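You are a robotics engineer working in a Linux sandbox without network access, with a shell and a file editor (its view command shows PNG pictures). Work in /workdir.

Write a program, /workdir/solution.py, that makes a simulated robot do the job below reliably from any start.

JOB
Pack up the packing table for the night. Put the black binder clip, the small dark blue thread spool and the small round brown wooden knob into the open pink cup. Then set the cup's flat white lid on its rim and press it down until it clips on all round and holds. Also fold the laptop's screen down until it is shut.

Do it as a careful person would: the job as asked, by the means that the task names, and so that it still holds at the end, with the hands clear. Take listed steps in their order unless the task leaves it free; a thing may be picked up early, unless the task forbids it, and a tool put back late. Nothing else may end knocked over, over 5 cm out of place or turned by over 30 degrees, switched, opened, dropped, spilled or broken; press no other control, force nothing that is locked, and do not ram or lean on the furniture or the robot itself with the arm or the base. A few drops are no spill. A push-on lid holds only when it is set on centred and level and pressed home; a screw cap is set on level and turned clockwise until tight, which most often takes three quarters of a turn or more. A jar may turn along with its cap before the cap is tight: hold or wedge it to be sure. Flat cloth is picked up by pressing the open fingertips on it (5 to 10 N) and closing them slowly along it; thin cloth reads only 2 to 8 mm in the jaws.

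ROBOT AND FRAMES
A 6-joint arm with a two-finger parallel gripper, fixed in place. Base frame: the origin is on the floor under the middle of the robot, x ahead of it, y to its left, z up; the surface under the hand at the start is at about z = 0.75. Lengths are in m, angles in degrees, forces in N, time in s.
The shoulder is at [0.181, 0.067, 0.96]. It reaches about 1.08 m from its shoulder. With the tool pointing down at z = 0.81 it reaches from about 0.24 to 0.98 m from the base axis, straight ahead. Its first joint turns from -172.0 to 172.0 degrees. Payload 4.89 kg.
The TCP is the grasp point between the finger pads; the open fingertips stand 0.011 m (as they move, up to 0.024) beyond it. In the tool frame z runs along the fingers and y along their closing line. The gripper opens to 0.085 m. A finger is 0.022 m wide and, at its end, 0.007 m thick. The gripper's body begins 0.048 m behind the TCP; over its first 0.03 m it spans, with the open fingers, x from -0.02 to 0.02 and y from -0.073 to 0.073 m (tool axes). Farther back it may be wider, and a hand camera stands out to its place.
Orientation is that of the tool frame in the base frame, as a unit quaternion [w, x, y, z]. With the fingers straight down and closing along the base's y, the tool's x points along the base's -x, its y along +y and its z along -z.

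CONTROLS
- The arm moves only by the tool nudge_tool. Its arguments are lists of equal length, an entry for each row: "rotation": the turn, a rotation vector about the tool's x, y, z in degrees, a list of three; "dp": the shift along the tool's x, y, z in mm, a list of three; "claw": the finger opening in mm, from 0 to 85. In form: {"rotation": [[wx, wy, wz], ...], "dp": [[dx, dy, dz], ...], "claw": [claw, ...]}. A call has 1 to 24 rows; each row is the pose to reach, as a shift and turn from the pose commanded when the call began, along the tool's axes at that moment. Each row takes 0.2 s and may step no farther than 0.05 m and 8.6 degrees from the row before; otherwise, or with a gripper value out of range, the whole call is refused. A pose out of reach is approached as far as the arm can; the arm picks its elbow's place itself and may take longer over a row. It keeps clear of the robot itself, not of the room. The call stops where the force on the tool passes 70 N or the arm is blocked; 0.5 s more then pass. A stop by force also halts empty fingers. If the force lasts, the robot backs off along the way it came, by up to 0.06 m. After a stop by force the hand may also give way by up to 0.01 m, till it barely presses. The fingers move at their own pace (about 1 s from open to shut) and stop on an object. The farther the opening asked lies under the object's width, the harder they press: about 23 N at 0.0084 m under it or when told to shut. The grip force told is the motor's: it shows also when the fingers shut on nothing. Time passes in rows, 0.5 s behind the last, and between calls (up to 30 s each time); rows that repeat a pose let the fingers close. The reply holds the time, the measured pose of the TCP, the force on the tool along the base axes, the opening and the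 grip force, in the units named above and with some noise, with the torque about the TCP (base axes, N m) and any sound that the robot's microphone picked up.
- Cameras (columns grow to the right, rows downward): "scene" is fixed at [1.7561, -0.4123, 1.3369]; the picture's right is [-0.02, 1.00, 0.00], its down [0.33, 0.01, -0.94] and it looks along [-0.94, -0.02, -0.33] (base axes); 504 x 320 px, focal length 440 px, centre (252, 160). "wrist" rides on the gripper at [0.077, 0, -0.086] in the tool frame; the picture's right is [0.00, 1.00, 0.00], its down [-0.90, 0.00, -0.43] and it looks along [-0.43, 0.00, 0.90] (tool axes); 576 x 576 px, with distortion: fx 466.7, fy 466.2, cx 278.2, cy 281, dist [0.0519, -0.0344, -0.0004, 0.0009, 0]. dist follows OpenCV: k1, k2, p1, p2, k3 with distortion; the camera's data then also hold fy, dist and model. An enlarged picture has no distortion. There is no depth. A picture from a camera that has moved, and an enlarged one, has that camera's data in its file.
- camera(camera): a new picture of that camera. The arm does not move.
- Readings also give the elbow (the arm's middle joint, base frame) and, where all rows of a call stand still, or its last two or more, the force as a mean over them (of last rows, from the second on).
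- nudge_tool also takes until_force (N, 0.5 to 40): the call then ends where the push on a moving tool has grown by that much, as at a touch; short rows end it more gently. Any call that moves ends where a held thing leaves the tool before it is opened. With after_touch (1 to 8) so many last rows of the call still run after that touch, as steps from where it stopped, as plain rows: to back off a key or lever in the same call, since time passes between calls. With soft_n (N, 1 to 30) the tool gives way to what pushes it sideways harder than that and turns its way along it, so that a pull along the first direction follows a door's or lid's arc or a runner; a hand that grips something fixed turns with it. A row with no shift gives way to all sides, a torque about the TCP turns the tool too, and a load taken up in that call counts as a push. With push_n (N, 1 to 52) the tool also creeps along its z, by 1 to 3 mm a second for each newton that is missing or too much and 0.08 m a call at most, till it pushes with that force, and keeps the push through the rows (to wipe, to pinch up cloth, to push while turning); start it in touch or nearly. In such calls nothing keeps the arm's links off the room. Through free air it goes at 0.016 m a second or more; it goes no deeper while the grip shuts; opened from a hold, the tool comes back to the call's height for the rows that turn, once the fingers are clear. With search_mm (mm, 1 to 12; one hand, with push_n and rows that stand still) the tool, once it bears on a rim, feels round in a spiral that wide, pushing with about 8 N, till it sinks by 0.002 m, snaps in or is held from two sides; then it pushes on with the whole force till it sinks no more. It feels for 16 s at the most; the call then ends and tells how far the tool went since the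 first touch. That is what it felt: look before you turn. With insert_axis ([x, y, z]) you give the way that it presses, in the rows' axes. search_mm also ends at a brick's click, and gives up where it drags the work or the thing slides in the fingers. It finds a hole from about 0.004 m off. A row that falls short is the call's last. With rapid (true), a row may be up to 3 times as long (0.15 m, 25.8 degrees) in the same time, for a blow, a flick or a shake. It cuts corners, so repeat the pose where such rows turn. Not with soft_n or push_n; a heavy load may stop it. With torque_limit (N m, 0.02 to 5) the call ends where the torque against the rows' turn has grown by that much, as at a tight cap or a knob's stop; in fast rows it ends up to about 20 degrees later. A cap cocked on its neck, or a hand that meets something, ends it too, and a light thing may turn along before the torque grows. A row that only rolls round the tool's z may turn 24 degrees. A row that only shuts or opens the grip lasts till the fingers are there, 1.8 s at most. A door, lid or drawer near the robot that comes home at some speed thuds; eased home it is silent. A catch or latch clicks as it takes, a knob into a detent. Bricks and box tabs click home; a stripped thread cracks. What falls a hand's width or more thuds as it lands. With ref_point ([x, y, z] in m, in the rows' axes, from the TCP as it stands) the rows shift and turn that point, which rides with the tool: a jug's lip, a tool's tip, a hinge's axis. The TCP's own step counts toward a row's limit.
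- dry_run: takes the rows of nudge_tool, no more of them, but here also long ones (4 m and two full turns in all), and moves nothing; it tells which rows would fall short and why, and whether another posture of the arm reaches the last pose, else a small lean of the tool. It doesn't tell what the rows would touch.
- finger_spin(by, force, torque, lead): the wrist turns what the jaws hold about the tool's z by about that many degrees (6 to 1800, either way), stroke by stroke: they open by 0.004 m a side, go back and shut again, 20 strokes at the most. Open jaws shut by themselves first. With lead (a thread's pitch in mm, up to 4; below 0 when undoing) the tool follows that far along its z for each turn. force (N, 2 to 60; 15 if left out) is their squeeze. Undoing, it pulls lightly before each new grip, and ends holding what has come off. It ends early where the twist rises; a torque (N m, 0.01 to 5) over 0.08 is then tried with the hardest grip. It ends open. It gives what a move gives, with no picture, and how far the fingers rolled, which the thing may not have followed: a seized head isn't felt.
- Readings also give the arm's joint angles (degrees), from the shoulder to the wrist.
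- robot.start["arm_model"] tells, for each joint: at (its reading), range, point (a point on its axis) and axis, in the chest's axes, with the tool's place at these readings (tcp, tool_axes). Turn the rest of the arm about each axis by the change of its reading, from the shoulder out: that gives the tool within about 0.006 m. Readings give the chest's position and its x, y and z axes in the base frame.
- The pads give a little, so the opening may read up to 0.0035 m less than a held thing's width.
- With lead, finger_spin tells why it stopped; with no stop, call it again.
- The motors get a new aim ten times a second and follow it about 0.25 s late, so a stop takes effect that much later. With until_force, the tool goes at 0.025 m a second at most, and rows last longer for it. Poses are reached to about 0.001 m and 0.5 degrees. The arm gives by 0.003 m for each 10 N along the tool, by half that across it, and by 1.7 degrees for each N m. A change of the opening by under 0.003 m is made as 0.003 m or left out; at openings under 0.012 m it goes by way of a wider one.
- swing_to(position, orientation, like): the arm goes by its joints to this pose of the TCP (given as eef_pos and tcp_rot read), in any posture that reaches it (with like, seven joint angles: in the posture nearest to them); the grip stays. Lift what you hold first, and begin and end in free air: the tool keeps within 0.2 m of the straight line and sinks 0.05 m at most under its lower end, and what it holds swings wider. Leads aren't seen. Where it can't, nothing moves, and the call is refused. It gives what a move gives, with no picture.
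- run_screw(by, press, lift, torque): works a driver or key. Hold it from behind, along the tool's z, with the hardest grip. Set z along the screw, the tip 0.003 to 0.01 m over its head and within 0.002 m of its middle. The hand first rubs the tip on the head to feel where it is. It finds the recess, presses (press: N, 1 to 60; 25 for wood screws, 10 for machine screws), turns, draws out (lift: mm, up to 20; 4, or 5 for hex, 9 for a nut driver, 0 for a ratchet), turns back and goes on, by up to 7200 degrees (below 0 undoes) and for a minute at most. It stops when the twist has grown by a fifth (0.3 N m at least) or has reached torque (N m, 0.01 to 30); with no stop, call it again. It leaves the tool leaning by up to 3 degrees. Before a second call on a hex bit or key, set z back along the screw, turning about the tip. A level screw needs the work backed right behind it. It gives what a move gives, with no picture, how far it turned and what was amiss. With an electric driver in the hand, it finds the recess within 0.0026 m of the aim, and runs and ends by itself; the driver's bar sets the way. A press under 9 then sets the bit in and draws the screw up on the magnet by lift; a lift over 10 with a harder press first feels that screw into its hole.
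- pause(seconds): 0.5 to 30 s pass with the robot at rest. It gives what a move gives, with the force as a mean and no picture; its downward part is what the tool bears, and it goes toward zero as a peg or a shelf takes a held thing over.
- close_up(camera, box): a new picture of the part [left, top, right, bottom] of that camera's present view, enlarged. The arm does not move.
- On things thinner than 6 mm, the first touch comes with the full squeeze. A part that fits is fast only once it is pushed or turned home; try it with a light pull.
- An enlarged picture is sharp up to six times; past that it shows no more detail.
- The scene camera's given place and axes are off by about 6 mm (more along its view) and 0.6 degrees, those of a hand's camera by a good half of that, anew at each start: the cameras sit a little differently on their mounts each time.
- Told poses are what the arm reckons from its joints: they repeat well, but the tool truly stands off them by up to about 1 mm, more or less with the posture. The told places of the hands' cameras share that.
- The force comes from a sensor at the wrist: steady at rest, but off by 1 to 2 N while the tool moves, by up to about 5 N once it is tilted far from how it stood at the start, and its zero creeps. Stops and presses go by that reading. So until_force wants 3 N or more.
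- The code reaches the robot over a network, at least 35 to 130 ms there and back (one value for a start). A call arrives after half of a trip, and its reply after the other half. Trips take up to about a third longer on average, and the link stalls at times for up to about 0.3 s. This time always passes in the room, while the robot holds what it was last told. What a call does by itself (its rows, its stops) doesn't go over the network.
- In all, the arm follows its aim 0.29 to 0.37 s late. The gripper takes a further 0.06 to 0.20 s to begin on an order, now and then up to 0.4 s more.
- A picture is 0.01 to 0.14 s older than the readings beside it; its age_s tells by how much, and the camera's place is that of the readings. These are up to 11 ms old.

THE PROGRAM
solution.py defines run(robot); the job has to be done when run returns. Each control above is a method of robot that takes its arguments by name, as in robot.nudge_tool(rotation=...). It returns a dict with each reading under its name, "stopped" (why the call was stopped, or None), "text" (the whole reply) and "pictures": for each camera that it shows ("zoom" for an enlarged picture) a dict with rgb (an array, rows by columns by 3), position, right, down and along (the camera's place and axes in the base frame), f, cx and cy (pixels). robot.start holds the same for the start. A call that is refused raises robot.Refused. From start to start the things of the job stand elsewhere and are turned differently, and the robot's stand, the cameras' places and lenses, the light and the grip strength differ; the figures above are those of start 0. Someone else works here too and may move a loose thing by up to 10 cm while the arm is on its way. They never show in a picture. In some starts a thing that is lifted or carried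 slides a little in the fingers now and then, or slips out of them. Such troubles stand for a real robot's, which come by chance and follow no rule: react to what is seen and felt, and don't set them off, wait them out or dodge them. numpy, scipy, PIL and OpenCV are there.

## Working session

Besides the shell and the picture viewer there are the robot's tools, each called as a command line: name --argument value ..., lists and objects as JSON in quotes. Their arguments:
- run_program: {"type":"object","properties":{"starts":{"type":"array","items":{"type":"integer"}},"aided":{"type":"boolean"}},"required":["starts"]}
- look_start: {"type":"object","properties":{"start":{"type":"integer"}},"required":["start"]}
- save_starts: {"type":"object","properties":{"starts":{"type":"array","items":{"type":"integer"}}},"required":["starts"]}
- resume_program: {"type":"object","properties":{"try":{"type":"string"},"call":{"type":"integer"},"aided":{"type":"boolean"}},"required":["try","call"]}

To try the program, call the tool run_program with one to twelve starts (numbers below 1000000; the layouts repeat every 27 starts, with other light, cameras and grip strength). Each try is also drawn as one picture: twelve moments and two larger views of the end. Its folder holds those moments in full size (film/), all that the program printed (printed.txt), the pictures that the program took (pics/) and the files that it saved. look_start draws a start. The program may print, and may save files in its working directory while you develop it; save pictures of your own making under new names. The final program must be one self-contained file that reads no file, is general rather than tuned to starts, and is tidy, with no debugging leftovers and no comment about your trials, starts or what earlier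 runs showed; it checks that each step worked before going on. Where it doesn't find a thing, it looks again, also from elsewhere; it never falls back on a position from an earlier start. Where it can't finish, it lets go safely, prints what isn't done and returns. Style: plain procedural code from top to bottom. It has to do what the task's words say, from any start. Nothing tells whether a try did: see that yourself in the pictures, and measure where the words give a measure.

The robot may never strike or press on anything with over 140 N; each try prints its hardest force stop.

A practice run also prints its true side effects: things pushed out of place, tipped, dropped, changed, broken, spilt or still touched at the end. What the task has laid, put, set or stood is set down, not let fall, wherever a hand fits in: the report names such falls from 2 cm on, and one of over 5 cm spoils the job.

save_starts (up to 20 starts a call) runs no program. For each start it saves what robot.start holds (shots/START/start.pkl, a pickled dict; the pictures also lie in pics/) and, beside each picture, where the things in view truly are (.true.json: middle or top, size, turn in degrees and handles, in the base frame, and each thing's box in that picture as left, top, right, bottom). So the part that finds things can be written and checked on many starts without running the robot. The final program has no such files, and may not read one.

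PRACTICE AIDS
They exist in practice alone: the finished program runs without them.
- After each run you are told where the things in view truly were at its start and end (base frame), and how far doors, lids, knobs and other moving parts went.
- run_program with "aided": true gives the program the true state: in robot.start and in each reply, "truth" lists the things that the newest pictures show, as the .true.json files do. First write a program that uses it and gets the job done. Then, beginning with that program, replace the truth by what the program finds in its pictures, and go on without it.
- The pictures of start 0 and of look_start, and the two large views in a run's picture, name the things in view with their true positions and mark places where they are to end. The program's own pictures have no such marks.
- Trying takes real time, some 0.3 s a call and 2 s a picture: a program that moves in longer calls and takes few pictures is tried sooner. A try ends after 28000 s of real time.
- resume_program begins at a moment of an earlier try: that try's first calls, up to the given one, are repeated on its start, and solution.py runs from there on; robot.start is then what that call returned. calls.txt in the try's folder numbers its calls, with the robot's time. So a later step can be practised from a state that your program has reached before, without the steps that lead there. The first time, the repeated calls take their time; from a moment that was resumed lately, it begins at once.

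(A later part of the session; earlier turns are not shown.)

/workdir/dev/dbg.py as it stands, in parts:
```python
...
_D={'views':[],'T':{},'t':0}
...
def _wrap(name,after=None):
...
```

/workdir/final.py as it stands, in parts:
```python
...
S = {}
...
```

```bash
cd /workdir && cat src/f_lid.py src/g_laptop.py src/z_run.py; cat dev/build.sh dev/dbg.py
```

```text
# ----------------------------------------------------------------- the lid

def lid_grip_point(tool, short, centre):
    """Where the TCP goes for the fingers' front corners to stand this much short of the lid's middle."""
    corner = centre - short * ahead_of(tool) + LID_PINCH * UP
    return corner - tool @ [-0.011, 0, 0.011]


def held_lid(points):
    """Points of the held lid, given from the middle of its lower edge, in the tool's frame."""
    tool = tool_axes(0, LID_LEAN)
    return (points + np.array([LID_AHEAD, 0, -lid_grip_point(tool, 0, np.zeros(3))[2]])) @ tool


def seat_point(tool):
    """Where the TCP goes for the held lid's near edge to lie level with the rim and just outside it."""
    return at_height(S['at']['cup'], RIM_Z) - LID_R * ahead_of(tool) - tool @ held_lid([-LID_R, 0, 0])


def plan_seat():
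    """The most upright tool that can set the lid on the cup, near edge first."""
    outward = bearing(S['at']['cup'] - SHOULDER)

    def cost(option):
        tool = tool_axes(*option)
        way = seat_point(tool) + [0 * UP, 0.03 * UP, -0.06 * ahead_of(tool), -0.12 * ahead_of(tool)]
        return (1000 * trouble(way, tool, hand_shape(0.085), 0.02, ['cup', 'lid']).sum()
                + option[1] + 0.05 * abs(option[0] - outward))

    return tool_axes(*min(product(outward + np.arange(-60, 61, 10), LID_LEAN + np.arange(4, 25, 2)), key=cost))


def above_seat():
    tool = plan_seat()
    return seat_point(tool) + 0.06 * UP, tool


def plan_lid_grip(facet):
    """The pose above the lid from which the fingers can take it by its edge, with room for it to slide."""
    seat_yaw = bearing(ahead_of(plan_seat()))

    def cost(yaw):
        tool = tool_axes(yaw, LID_LEAN)
        way = [lid_grip_point(tool, short, S['at']['lid']) + rise * UP
               for short, rise in ((0.019, 0), (0.032, 0), (0.032, 0.05), (0.032, HOVER))]
        slid = S['at']['lid'] + 0.025 * heading(yaw)
        return (1000 * trouble(way, tool, hand_shape(0.085), 0.018, ['lid']).sum()
                + 500 * max(0.005 - gaps(slid + LID_R * circle(16), ['lid']).min(), 0)
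                + 500 * max(S['front_edge'] + LID_R - slid[0], 0) + 0.05 * abs(yaw - seat_yaw))

    tool = tool_axes(min(np.arange(-157.5, 60, LID_FACET) + facet % LID_FACET, key=cost), LID_LEAN)
    return lid_grip_point(tool, 0.03, S['at']['lid']) + HOVER * UP, tool


def holding_lid():
    return S['claw'] < 85 and S['width'] > 0.081


def let_go_of_lid(sink=0.0):
    """The lid may stay wedged in the open jaws: strip them off downward, and feel afterwards whether it did."""
    jaws(0.085)
    move(S['tcp'] - sink * UP, None, 0.003, until_force=5)
    move(S['tcp'] - 0.008 * ahead_of(S['tool']), None, 0.004)
    move(S['tcp'] + (0.06 + sink) * UP, None, 0.02)
    jaws(0.077)


def pick_lid():
    """The lid is wider than the jaws: slide them on to its near side and pinch it there."""
    tool = S['tool']
    start = lid_grip_point(tool, 0.03, S['at']['lid'])
    move(start + 0.016 * UP, tool, 0.02)
    if not move(start + 0.003 * UP, tool, 0.004, until_force=4):
        settle(start, tool)
        move(lid_grip_point(tool, 0.019, S['at']['lid']), tool, 0.002)
        move(S['tcp'] - 0.0005 * ahead_of(tool))
        jaws(0.077)
        if holding_lid():
            move(S['tcp'] + 0.02 * UP, tool, 0.01)
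    if not holding_lid():
        let_go_of_lid()
    return holding_lid()


def seat_lid():
    """Carry the lid over the cup, hook its near edge over the rim and slide it forward into its seat."""
    tool = plan_seat()
    seat, ahead = seat_point(tool), ahead_of(tool)
    load = [(*point, 0.005) for point in held_lid((LID_R - 0.005) * circle(12) + 0.005 * UP)]
    del S['at']['lid']
    travel(seat - 0.12 * ahead + 0.006 * UP, tool, load)
    if holding_lid():
        move(seat - 0.004 * ahead + 0.006 * UP, tool, 0.015)
    if holding_lid() and not cup_below(look()):
        put_down(load)
    if holding_lid():
        # The chord in the jaws shortens as the lid creeps forward.
        seat = seat - max(0.085 - S['width'] - 0.0004, 0) / 0.8 * ahead
        settle(seat - 0.004 * ahead + 0.004 * UP, tool)
        move(seat - 0.004 * ahead - 0.0035 * UP, tool, 0.001, until_force=3)
    if holding_lid():
        move(at_height(seat + 0.002 * ahead, S['tcp'][2] + 0.0003), tool, 0.001)
    S['at']['lid'] = at_height(S['tcp'] + LID_AHEAD * ahead_of(S['tool']), TABLE_Z)
    let_go_of_lid(0.011 if holding_lid() else 0.0)


def tool_at_cup(way, width, extra_cost=lambda tool: 0):
    """The most upright tool that reaches, with room, the places at the cup that way(tool) gives."""
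    outward = bearing(S['at']['cup'] - SHOULDER)

    def cost(option):
        tool = tool_axes(outward + option[0], option[1])
        return (1000 * trouble(way(tool), tool, hand_shape(width), 0.015, ['cup', 'lid']).sum()
                + option[1] + 0.05 * abs(option[0]) + extra_cost(tool))

    turn, lean = min(product(range(-60, 61, 15), range(0, 45, 2)), key=cost)
    return tool_axes(outward + turn, lean)


def nudge_lid(lid):
    """Push a lid that lies askew from its low side, with both fingers, till its skirt meets the rim."""
    offset = at_height(lid, TABLE_Z) - S['at']['cup']
    low = heading(bearing(offset + 0.1 * lid_axes(lid)[:, 2]))
    length = max(offset @ low, 0.0015) + 0.004

    def way(tool):
        side = np.sign(low @ ahead_of(tool))
        back = side * ahead_of(tool)
        touch = at_height(lid, RIM_Z - 0.002) + 0.031 * back - tool @ [0.011 * side, 0, tip_length(0.075)]
        return [touch + 0.012 * back + 0.04 * UP, touch + 0.012 * back, touch, touch - length * low]

    tool = tool_at_cup(way, 0.075, lambda tool: 100 * (1 - abs(low @ ahead_of(tool))))
    above, beside, touch, end = way(tool)
    S['claw'] = 75.0
    travel(above, tool)
    if not move(beside, tool, 0.005, until_force=4) and not move(touch, tool, 0.003, until_force=5):
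        move(end, tool, 0.0015, until_force=5)
    jaws(0.085)
    move(S['tcp'] + 0.4 * (beside - touch), tool, 0.003)
    move(S['tcp'] + 0.05 * UP, tool, 0.02)


def press_lid():
    """Press the lid's middle with the shut fingers. Returns whether it was heard to clip on."""
    def way(tool):
        corner = tool @ [0.011 * min(abs(tool[2, 0]) / 0.05, 1), 0, tip_length(0)]
        return at_height(S['at']['cup'], RIM_Z + LID_H) - corner + np.outer([0, 0.04], UP)

    tool = tool_at_cup(way, 0)
    top, above = way(tool)
    S['claw'] = 0.0
    travel(top + 0.025 * UP, tool)
    jaws(0)
    free = S['force'][2]
    touched = move(top - 0.009 * UP, tool, 0.002, until_force=4)
    for _ in range(14 if touched else 0):
        if 'heard: snap' in S['text'] or S['force'][2] - free > 55 or S['tcp'][2] < top[2] - 0.012:
            break
        send([(S['tcp'] - 0.002 * UP, S['tool'])])
    snapped = 'heard: snap' in S['text']
    print('pressed %.4f %.0f' % (S['tcp'][2] - top[2], S['force'][2] - free))
    move(above, tool, 0.015)
    return snapped


def top_pinch(tool, foot):
    """Where the TCP goes to hold the top of the lid that stands on its edge here."""
    upright = UP - tool[2, 1] * tool[:, 1]
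    return foot + 0.081 * upright / np.linalg.norm(upright) - tip_length(LID_H) * tool[:, 2]


def take_lid_on_edge(foot, out, tilt):
    """Hook a finger behind the lid's top, raise the lid and pinch it. Returns whether it is in the hand."""
    def hook(tool):
        finger = [0, -np.sign(tool[:, 1] @ out) * OPENING / 2, tip_length(OPENING)]
        return at_height(foot - (2 * LID_R * np.cos(tilt) + 0.022) * out, RIM_Z + 0.005) - tool @ finger

    def cost(tool):
        way = [hook(tool) + 0.04 * UP, hook(tool), top_pinch(tool, foot)]
        return (1000 * trouble(way, tool, hand_shape(OPENING), 0.015, ['cup']).sum()
                + lean_of(tool) + 60 * abs(tool[:, 2] @ out - 0.4 * np.cos(tilt)))

    options = product(yaws_along(bearing(out) + 90), range(-20, 21, 5), range(-20, 21, 5))
    tool = min((tool_axes(*option) for option in options), key=cost)
    S['claw'] = 1000 * OPENING
    travel(hook(tool) + 0.04 * UP, tool)
    if not move(hook(tool), tool, 0.005, until_force=4) and not move(top_pinch(tool, foot), tool, 0.004, until_force=5):
        jaws(0)
        move(S['tcp'] + 0.01 * UP, tool, 0.005)
    return S['claw'] == 0 and S['width'] > 0.005


def lay_lid_flat(foot, out, tilt):
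    """Stand the lid on a free spot and let it slide down along a finger. Returns whether it was had."""
    S['at'].pop('lid', None)
    taken = take_lid_on_edge(foot, out, tilt)
    if taken:
        tool = tool_axes(*angles_of(S['tool'])[:2])
        disc = [LID_R * (UP + x * ahead_of(tool) + z * UP) - top_pinch(tool, 0 * UP) for x, z, _ in circle(12)]
        spots = free_spots(LID_R + 0.035)
        lack = sum(trouble(top_pinch(tool, spots + k * LID_R * out), tool, hand_shape(OPENING), 0.02) for k in (-1, 1))
        foot = spots[np.argmin(20 * lack + np.linalg.norm(spots - foot, axis=1))] + LID_R * out
        taken = not travel(top_pinch(tool, foot) + 0.012 * UP, tool, [(*point @ tool, 0.005) for point in disc])
    if taken:
        move(top_pinch(tool, foot) - 0.004 * UP, tool, 0.002, until_force=3)
        jaws(OPENING)
        for slope in np.radians([70, 60, 50, 40, 28]):
            top = foot + 2 * LID_R * (np.sin(slope) * UP - np.cos(slope) * out)
            move(top + 0.024 * out - 0.015 * UP - tip_length(OPENING) * tool[:, 2], tool, 0.006)
        move(S['tcp'] - 0.02 * out, tool, 0.005)
    S['at']['lid'] = foot - LID_R * out
    jaws(OPENING)
    move(S['tcp'] + 0.08 * UP, None, 0.02)
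    return taken


def find_fallen_lid():
    """Look round the cup for the lid, and lay it flat if it has come to rest on its edge."""
    cup = S['at']['cup']
    for _ in range(3):
        views = [look_from(*(cup - 0.14 * heading(yaw))[:2], 1.02, yaw, 0)
                 for yaw in bearing(cup - SHOULDER) + np.array([-30, 20])]
        score, foot, out, tilt = lid_on_edge(views)
        flat = score < 0.7 and (believe('lid', lid_in(views[0]) + lid_in(views[1])) or search('lid'))
        if flat or score < 0.5 or lay_lid_flat(foot, out, tilt):
            return


def skirt_point(tool, side):
    """Where the TCP goes for the fingertips to stand on the table astride the lid's skirt, left or right."""
    return S['at']['lid'] + side * (LID_R - 0.002) * tool[:, 1] - tool @ [0.011, 0, tip_length(0.02)]


def plan_skirt_grip():
    """The leaning tool that comes down astride the lid's skirt with most room, and on which side."""
    outward = bearing(S['at']['lid'] - SHOULDER)

    def cost(option):
        tool = tool_axes(option[0], FLIP_LEANS[0])
        way = skirt_point(tool, option[1]) + np.outer([0.003, 0.04, 0.08], UP)
        return 1000 * trouble(way, tool, hand_shape(0.025), 0.018, ['lid']).sum() + 0.04 * abs(option[0] - outward)

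    yaw, side = min(product(range(-165, 76, 15), (-1, 1)), key=cost)
    return tool_axes(yaw, FLIP_LEANS[0]), side


def plan_roll(middle):
    """The nearest free spot, and the yaw, at which the hand has room to roll the lid that it holds."""
    spots, best = free_spots(LID_R + 0.05, 0.7), (np.inf, None, None)
    for yaw in range(-120, 31, 15):
        tools = [tool_axes(yaw, lean) for lean in np.linspace(*FLIP_LEANS, 4)]
        askew = np.abs(bearing((spots - SHOULDER).T) - yaw)
        cost = np.linalg.norm(spots - S['tcp'], axis=1) + 0.002 * askew + 20 * (askew > 45)
        for tool, back in [(tool, 0) for tool in tools] + [(tools[-1], 0.08)]:
            cost += 20 * trouble(spots + 0.05 * UP - tool @ (middle + [0, 0, back]), tool, hand_shape(0.085), 0.03)
        best = min(best, (cost.min(), yaw, cost.argmin()))
    return spots[best[2]], best[1]


def turn_lid_over(side):
    """Carry the lid by its skirt to a free spot, roll it past upright, stand it down and let it tip over."""
    middle = np.array([0.011, -side * (LID_R - 0.002), tip_length(0.02)]) + 0.002 * S['tool'][2]
    load = [(*point, 0.005) for point in middle + (LID_R - 0.005) * circle(12) @ S['tool']]
    del S['at']['lid']
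    spot, yaw = plan_roll(middle)
    roll = []
    for lean in np.linspace(*FLIP_LEANS, 16):
        rise = 0.014 + LID_R * np.sin(np.radians(FLIP_LEANS[0] - lean))
        roll.append((spot + rise * UP - tool_axes(yaw, lean) @ middle, tool_axes(yaw, lean)))
    rolled = not travel(*roll[0], load) and not send(roll)
    S['at']['lid'] = at_height(S['tcp'] + S['tool'] @ middle, TABLE_Z)
    lowest = min((S['tool'] @ point[:3])[2] for point in load) - 0.005
    if S['width'] > 0.001:
        move(at_height(S['tcp'], TABLE_Z + 0.001 - lowest), None, 0.004, until_force=5)
    jaws(0.085)
    if rolled:
        # The lid now rests on a finger, which has to dip for the skirt to come off it.
        move(at_height(S['tcp'], TABLE_Z + 0.024) + 0.085 * heading(yaw), tool_axes(yaw, -20), 0.004)
    move(S['tcp'] + 0.1 * UP)


def lid_lies_top_up():
    """Feel whether a finger sinks into the lid; if so it is upside down and is turned over."""
    for _ in range(7):
        if close_look('lid', lambda: plan_lid_grip(S['facet'])) is None:
            break
        tool, side = plan_skirt_grip()
        point = skirt_point(tool, side)
        S['claw'] = 25.0
        travel(point + 0.08 * UP, tool)
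        move(point + 0.02 * UP, tool, 0.015)
        move(point, tool, 0.002, until_force=3)
        top_up = S['tcp'][2] > point[2] + 0.55 * LID_H
        if not top_up:
            move(point + 0.0025 * UP, tool)
            jaws(0)
        move(point + 0.03 * UP, tool, 0.01)
        if top_up:
            return True
        if S['width'] > 0.001:
            turn_lid_over(side)
    return False


def fetch_lid():
    """Take the lid from the table and lay it on the cup. Returns False if it cannot be had."""
    for attempt in range(16):
        # The skirt has flats, and only a pinch across two of them holds.
        twist = LID_FACET / 4 * (0, 2, -1, 1)[attempt % 4]
        if attempt % 4 == 0 and 'lid' in S['fallen'] and not lid_lies_top_up():
            return False
        if close_look('lid', lambda: plan_lid_grip(S['facet'] + twist)) is None:
            return False
        S['fallen'].add('lid')
        if pick_lid():
            for _ in range(3):
                if holding_lid():
                    seat_lid()
            S['facet'] = bearing(ahead_of(S['tool']))
            return not holding_lid()
    return False


def close_cup():
    """Lay the lid on the cup and press it home. Returns whether it has clipped on and lies level."""
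    snapped, presses = False, 0
    for turn in range(24):
        S['claw'] = 85.0
        travel(*above_seat())
        view = look()
        lid = lid_on_rim(view)
        _D.get('drops') is None and print('lid', lid if lid is None else np.round(np.append(1000 * (lid[:3] - S['at']['cup']), np.degrees(lid[3:])), 1))
        if lid is None:
            before, snapped, presses = S['at']['cup'], False, 0
            if turn > 0:
                find_fallen_lid()
            in_place = turn == 0 and follow(view, 'cup') and apart(before, S['at']['cup']) < 0.01
            if not (in_place or close_look('cup', above_seat)) or not fetch_lid():
                return False
        elif not level(lid):
            S['at']['cup'] = cup_under(view, lid)
            nudge_lid(lid)
        elif snapped or presses == 3:
            return snapped
        else:
            S['at']['cup'] = at_height(lid, TABLE_Z)
            snapped, presses = press_lid(), presses + 1
    return False


# -------------------------------------------------------------- the laptop

def on_screen(angle, radius, along):
    """The point of the screen's plane that lies this far from the hinge and this far left of its middle."""
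    yaw = S['laptop'][2]
    return at_height(S['laptop'], HINGE_Z) + along * heading(yaw + 90) + radius * screen_way(yaw, angle)


def fork_pose(angle, radius, depth, slant):
    """The open fingers astride the screen's left edge, the upper one behind it, their line at this slant to it."""
    back, inward = screen_way(S['laptop'][2], angle + 90), heading(S['laptop'][2] - 90)
    tool = np.column_stack([back, np.cross(inward, back), inward])
    tool = tool @ Rotation.from_euler('XZ', [-FORK_DIP, slant], degrees=True).as_matrix()
    return on_screen(angle, radius, LAPTOP_W / 2) + depth * tool[:, 2], tool


def swing_screen():
    """Turn the screen most of the way down. Returns whether its hinge was felt all the way.

    A push on the upright screen would slide the whole laptop, so the fingers turn it like a spanner.
    """
    angle, radius, side = S['laptop'][3], FORK_RADIUS, heading(S['laptop'][2] + 90)
    beside, tool = fork_pose(angle, radius, -0.05, FORK_LOOSE)
    S['claw'] = 85.0
    if travel(beside + 0.13 * UP, tool) or move(beside, tool):
        return False
    engaged = not move(*fork_pose(angle, radius, FORK_DEPTH, FORK_LOOSE), 0.01, until_force=3.5)
    if engaged:
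        send([fork_pose(angle, radius, FORK_DEPTH, slant) for slant in (32, 25, 25, 25)])
    free_force, free_torque = S['force'], S['torque']
    while engaged and angle > LOW_ANGLE:
        arc = np.linspace(angle, max(angle - 7.2, LOW_ANGLE), 4)
        stopped = send([fork_pose(a, radius, FORK_DEPTH, FORK_TIGHT) for a in arc])
        angle, way, force = arc[-1], screen_way(S['laptop'][2], arc[-1]), S['force'] - free_force
        engaged = not stopped and (S['torque'] - free_torque + np.cross(radius * way, force)) @ side < -0.3
        # A light push towards the hinge keeps the base on the table.
        radius += np.clip(0.00015 * (force @ way - 6), -0.005, 0.005)
    S['laptop'][3] = angle
    move(*fork_pose(angle, radius, FORK_DEPTH, FORK_LOOSE), 0.01)
    move(*fork_pose(angle, radius, -0.03, FORK_LOOSE), 0.02)
    move(S['tcp'] + 0.13 * UP)
    return engaged


def push_screen():
    """Push the screen's back down with the shut fingers. Returns whether it is felt to lie on the keys."""
    tool, first = tool_axes(S['laptop'][2], 15), S['laptop'][3] + 15
    corner = tool @ [0.011, 0, tip_length(0)]
    S['claw'] = 0.0
    travel(on_screen(first, 0.2, 0.03) - corner, tool)
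    send([(on_screen(a, 0.17 + 0.03 * a / first, 0.03) - corner, tool) for a in np.arange(first - 3, 7, -3)])
    shut = False
    for _ in range(3):
        touched = move(on_screen(-3, 0.17, 0.03) - corner, tool, 0.001, until_force=15)
        shut = bool(touched) and (S['tcp'] + corner)[2] < HINGE_Z + 0.007
        if shut or S['force'][2] > 35:
            break
    move(S['tcp'] + 0.15 * UP)
    return shut


def find_laptop():
    """Look for the open laptop from above its keys. Returns whether it is seen."""
    x, y, z, yaw, lean = STATIONS[2]
    for dx, dy in ((0, 0), (0.04, 0.08), (0.02, -0.08), (-0.06, 0)):
        laptop = laptop_in(look_from(x + dx, y + dy, z, yaw, lean))
        if laptop is not None:
            S['laptop'] = laptop
            return True
    return False


def shut_laptop():
    """Returns whether the laptop is shut."""
    for _ in range(3):
        if not find_laptop() and (S['laptop'] is None or S['laptop'][3] > 85):
            return False
        if (S['laptop'][3] <= LOW_ANGLE or swing_screen()) and push_screen():
            S['laptop'][3] = 0
            return True
    return False


# ------------------------------------------------------------------ the job

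def clear_hand():
    """Set down whatever the fingers still hold and lift them clear."""
    if holding_lid() or S['claw'] == 0 and S['width'] > 0.02:
        put_down([(0, 0, 0.026, 0.016)])
    jaws(max(S['claw'] / 1000, 0.045))
    move(at_height(S['tcp'], max(S['tcp'][2], TABLE_Z + 0.2)))


def run(robot):
    S.clear()
    S.update(robot=robot, claw=85.0, mount=np.zeros(8), at={}, fallen=set(), laptop=None,
             room=np.ones((1, 1)), handles_ahead=1, facet=LID_FACET / 2)
    note(robot.start)
    S['camera_place'] = S['tool'].T @ (np.array(robot.start['pictures']['wrist']['position']) - S['tcp'])
    done = dict.fromkeys(('clip in the cup', 'spool in the cup', 'knob in the cup', 'lid on', 'laptop shut'), False)
    try:
        survey()
        for name in ('clip', 'spool', 'knob'):
            done[name + ' in the cup'] = pack(name)
        if sum(done.values()) == 3:
            done['lid on'] = close_cup()
        clear_hand()
        done['laptop shut'] = shut_laptop()
    except robot.Refused as refusal:
        print('The robot refused a move:', refusal)
    try:
        clear_hand()
    except robot.Refused as refusal:
        print('The hand could not be taken clear:', refusal)
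    left = [step for step in done if not done[step]]
    print('Not done: ' + ', '.join(left) if left else 'The table is packed up.')
cd /workdir; cat src/*.py > final.py; if [ "$1" = final ]; then cp final.py solution.py; else cat final.py dev/dbg.py $1 > solution.py; fi; python -m pyflakes solution.py 2>/dev/null; python -c "import solution"


# ---- debug wrapper (development only)
import pickle, time as _time
_N={'clip':'binder clip','spool':'thread spool','knob':'drawer knob','cup':'dessert cup','lid':'lid'}
_D={'views':[],'T':{},'t':0}
class _Spy:
    def __init__(s,r): s._r=r; s.start=r.start; s.Refused=r.Refused; s.n=0
    def __getattr__(s,k):
        f=getattr(s._r,k)
        def g(**kw):
            r=f(**kw); s.n+=1; _D['t']=r.get('time',_D['t'])
            if k=='camera':
                _D['T'].update({t['name']:t for t in r.get('truth') or []})
                _D['views'].append(dict(tag=_D.get('tag'),n=s.n,pic=r['pictures'][kw['camera']],p=S['tcp'],R=S['tool'],w=S['width'],truth=r.get('truth') or [],mount=S['mount'],place=S['camera_place'],at=dict(S['at']),cast=S.get('cast'),held=S.get('lid_held')))
            else:
                h=[l for l in r['text'].split('\n') if l.startswith('heard')]
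                if h or (r['stopped'] and ('until_force' not in kw or 'asked' not in r['stopped'] or _D.get('tag') in ('pick','release_in_cup','pick_lid','swing_screen'))):
                    print('  !',s.n,_D.get('tag'),(r['stopped'] or '')[:40],h or '',np.round(r['eef_pos'],4).tolist(),'w',r['width'])
            return r
        return g
def _tr(n):
    t=_D['T'].get(_N[n]); return t and np.array(t['centre'])
def _wrap(name,after=None):
    f=globals().get(name)
    if f is None: return
    def g(*a,**k):
        old=_D.get('tag'); _D['tag']=name; _D['arg']=a
        try: r=f(*a,**k)
        finally: _D['tag']=old
        if after: after(a,r)
        return r
    globals()[name]=g
def _ang():
    return np.round(Rotation.from_matrix(S['tool']@np.diag([-1.,1,-1])).as_euler('ZYX',degrees=True)*[1,-1,1]).astype(int).tolist()
def _say(tag): return lambda a,r: print(' ',S['robot'].n,tag,*[x for x in a if isinstance(x,str)],r if r is None or isinstance(r,(bool,np.bool_,float,str)) else 'ok',_ang(),'w',S['width'])
_wrap('survey',lambda a,r: print('found',*['%s:%s'%(n,'?' if _tr(n) is None else '%.0f'%(1000*apart(p,_tr(n)))) for n,p in S['at'].items()],S['laptop'] is not None))
_wrap('close_look')
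for _n in ('search','put_down','lay_lid_flat'): _wrap(_n,_say(_n))
for _n in ('pick','release_in_cup','pick_lid','press_lid','nudge_lid','swing_screen'): _wrap(_n,_say(_n))
for _n in ('carry_to_cup','seat_lid','push_screen','close_cup'): _wrap(_n)
_run=run
def run(robot):
    t0=_time.process_time()
    try: _run(_Spy(robot))
    finally:
        pickle.dump(_D['views'],open('data.pkl','wb')); print('t',_D['t'],'cpu %.0f'%(_time.process_time()-t0),'calls',S['robot'].n,'pics',len(_D['views']))
```

```bash
cd /workdir && python - <<'E'
import re
s=open('src/f_lid.py').read()
s=s.replace("    print('pressed %.4f %.0f' % (S['tcp'][2] - top[2], S['force'][2] - free))\n","")
s=re.sub(r"        _D\.get\('drops'\).*\n","",s)
open('src/f_lid.py','w').write(s)
d=open('dev/dbg.py').read()
d=d.replace("_run=run\n","_wrap('lid_on_rim',lambda a,lid: _D.get('drops') is None and print('lid', lid if lid is None else np.round(np.append(1000 * (lid[:3] - S['at']['cup']), np.degrees(lid[3:])), 1)))\n_run=run\n")
open('dev/dbg.py','w').write(d)
E
grep -n "print" src/*.py; sh dev/build.sh; sed -n 185,240p src/c_find.py | head -5; sed -n 88,135p src/c_find.py
```

```text
src/d_move.py:228:        print('The camera could not be calibrated on the table.')
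src/z_run.py:27:        print('The robot refused a move:', refusal)
src/z_run.py:31:        print('The hand could not be taken clear:', refusal)
src/z_run.py:33:    print('Not done: ' + ', '.join(left) if left else 'The table is packed up.')

def level(lid):
    return np.hypot(lid[3], lid[4]) < np.radians(1.5)


            across = np.column_stack([along[:, 1], -along[:, 0]])
            normals = across * np.sign(np.sum(across * normals, axis=1, keepdims=True))
            normals /= np.linalg.norm(normals, axis=1, keepdims=True) + 1e-9
            lines = pixels[:, None] + steps[None, :, None] * normals[:, None]
            profile = sample(view[channel], lines)
            fall = profile[:, :-4] - profile[:, 4:]
            fall = sign * fall if sign else np.abs(fall)
            best = np.clip(fall.argmax(axis=1), 1, fall.shape[1] - 2)
            before, peak, after = (fall[np.arange(len(best)), best + k] for k in (-1, 0, 1))
            offset = steps[best + 2] + 0.25 * np.clip((after - before) / (2 * peak - before - after + 1e-9), -2, 2)
            seen = sample(view['open'], lines).min(axis=1) > 0
            good = seen & (peak > 0.025) & (peak >= np.maximum(before, after))
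            marks.append((view, good, (pixels + offset[:, None] * normals)[good], normals[good]))
            total += seen.sum()

        def misfit(trial):
            gaps = [np.sum((project(view, shape(view, trial)[0][good]) - edges) * normals, axis=1)
                    for view, good, edges, normals in marks]
            return np.concatenate(gaps + [(trial - guess) / sway])

        values = least_squares(misfit, values, loss='cauchy', f_scale=max(0.5, reach / 6), x_scale=sway).x
        share = np.sum(np.abs(misfit(values)[:-len(values)]) < 1.0) / max(total, 60)
    return values, share


def hull_marks(pixels, count):
    """Evenly spaced marks on the outline round these pixels, and the way outward at each."""
    corners = cv2.convexHull(np.float32(pixels))[:, 0]
    sides = np.roll(corners, -1, axis=0) - corners
    lengths = np.linalg.norm(sides, axis=1)
    ends = np.cumsum(lengths)
    stops = np.linspace(0, ends[-1], count, endpoint=False)
    side = np.searchsorted(ends, stops, side='right')
    along = sides[side] / lengths[side, None]
    return corners[side] + along * (stops - ends[side] + lengths[side])[:, None], along[:, ::-1] * [1, -1]


def cup_shape(view, centre):
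    """The cup's outline: its foot where its wall faces the camera, its rim elsewhere."""
    ring = circle(120)
    wall_shows = (ring - 0.12 * UP) @ (view['eye'] - centre) > CUP_R
    points = centre + np.where(wall_shows[:, None], FOOT_R * ring - HEIGHT['cup'] * UP, (CUP_R - 0.0003) * ring)
    return points, points + 0.002 * ring


def ring_search(view, channel, radius, grid, cell, most):
    """For each place on a plan grid, how well a disc that is high in the channel fits there."""
    pixels = project(view, grid)
```

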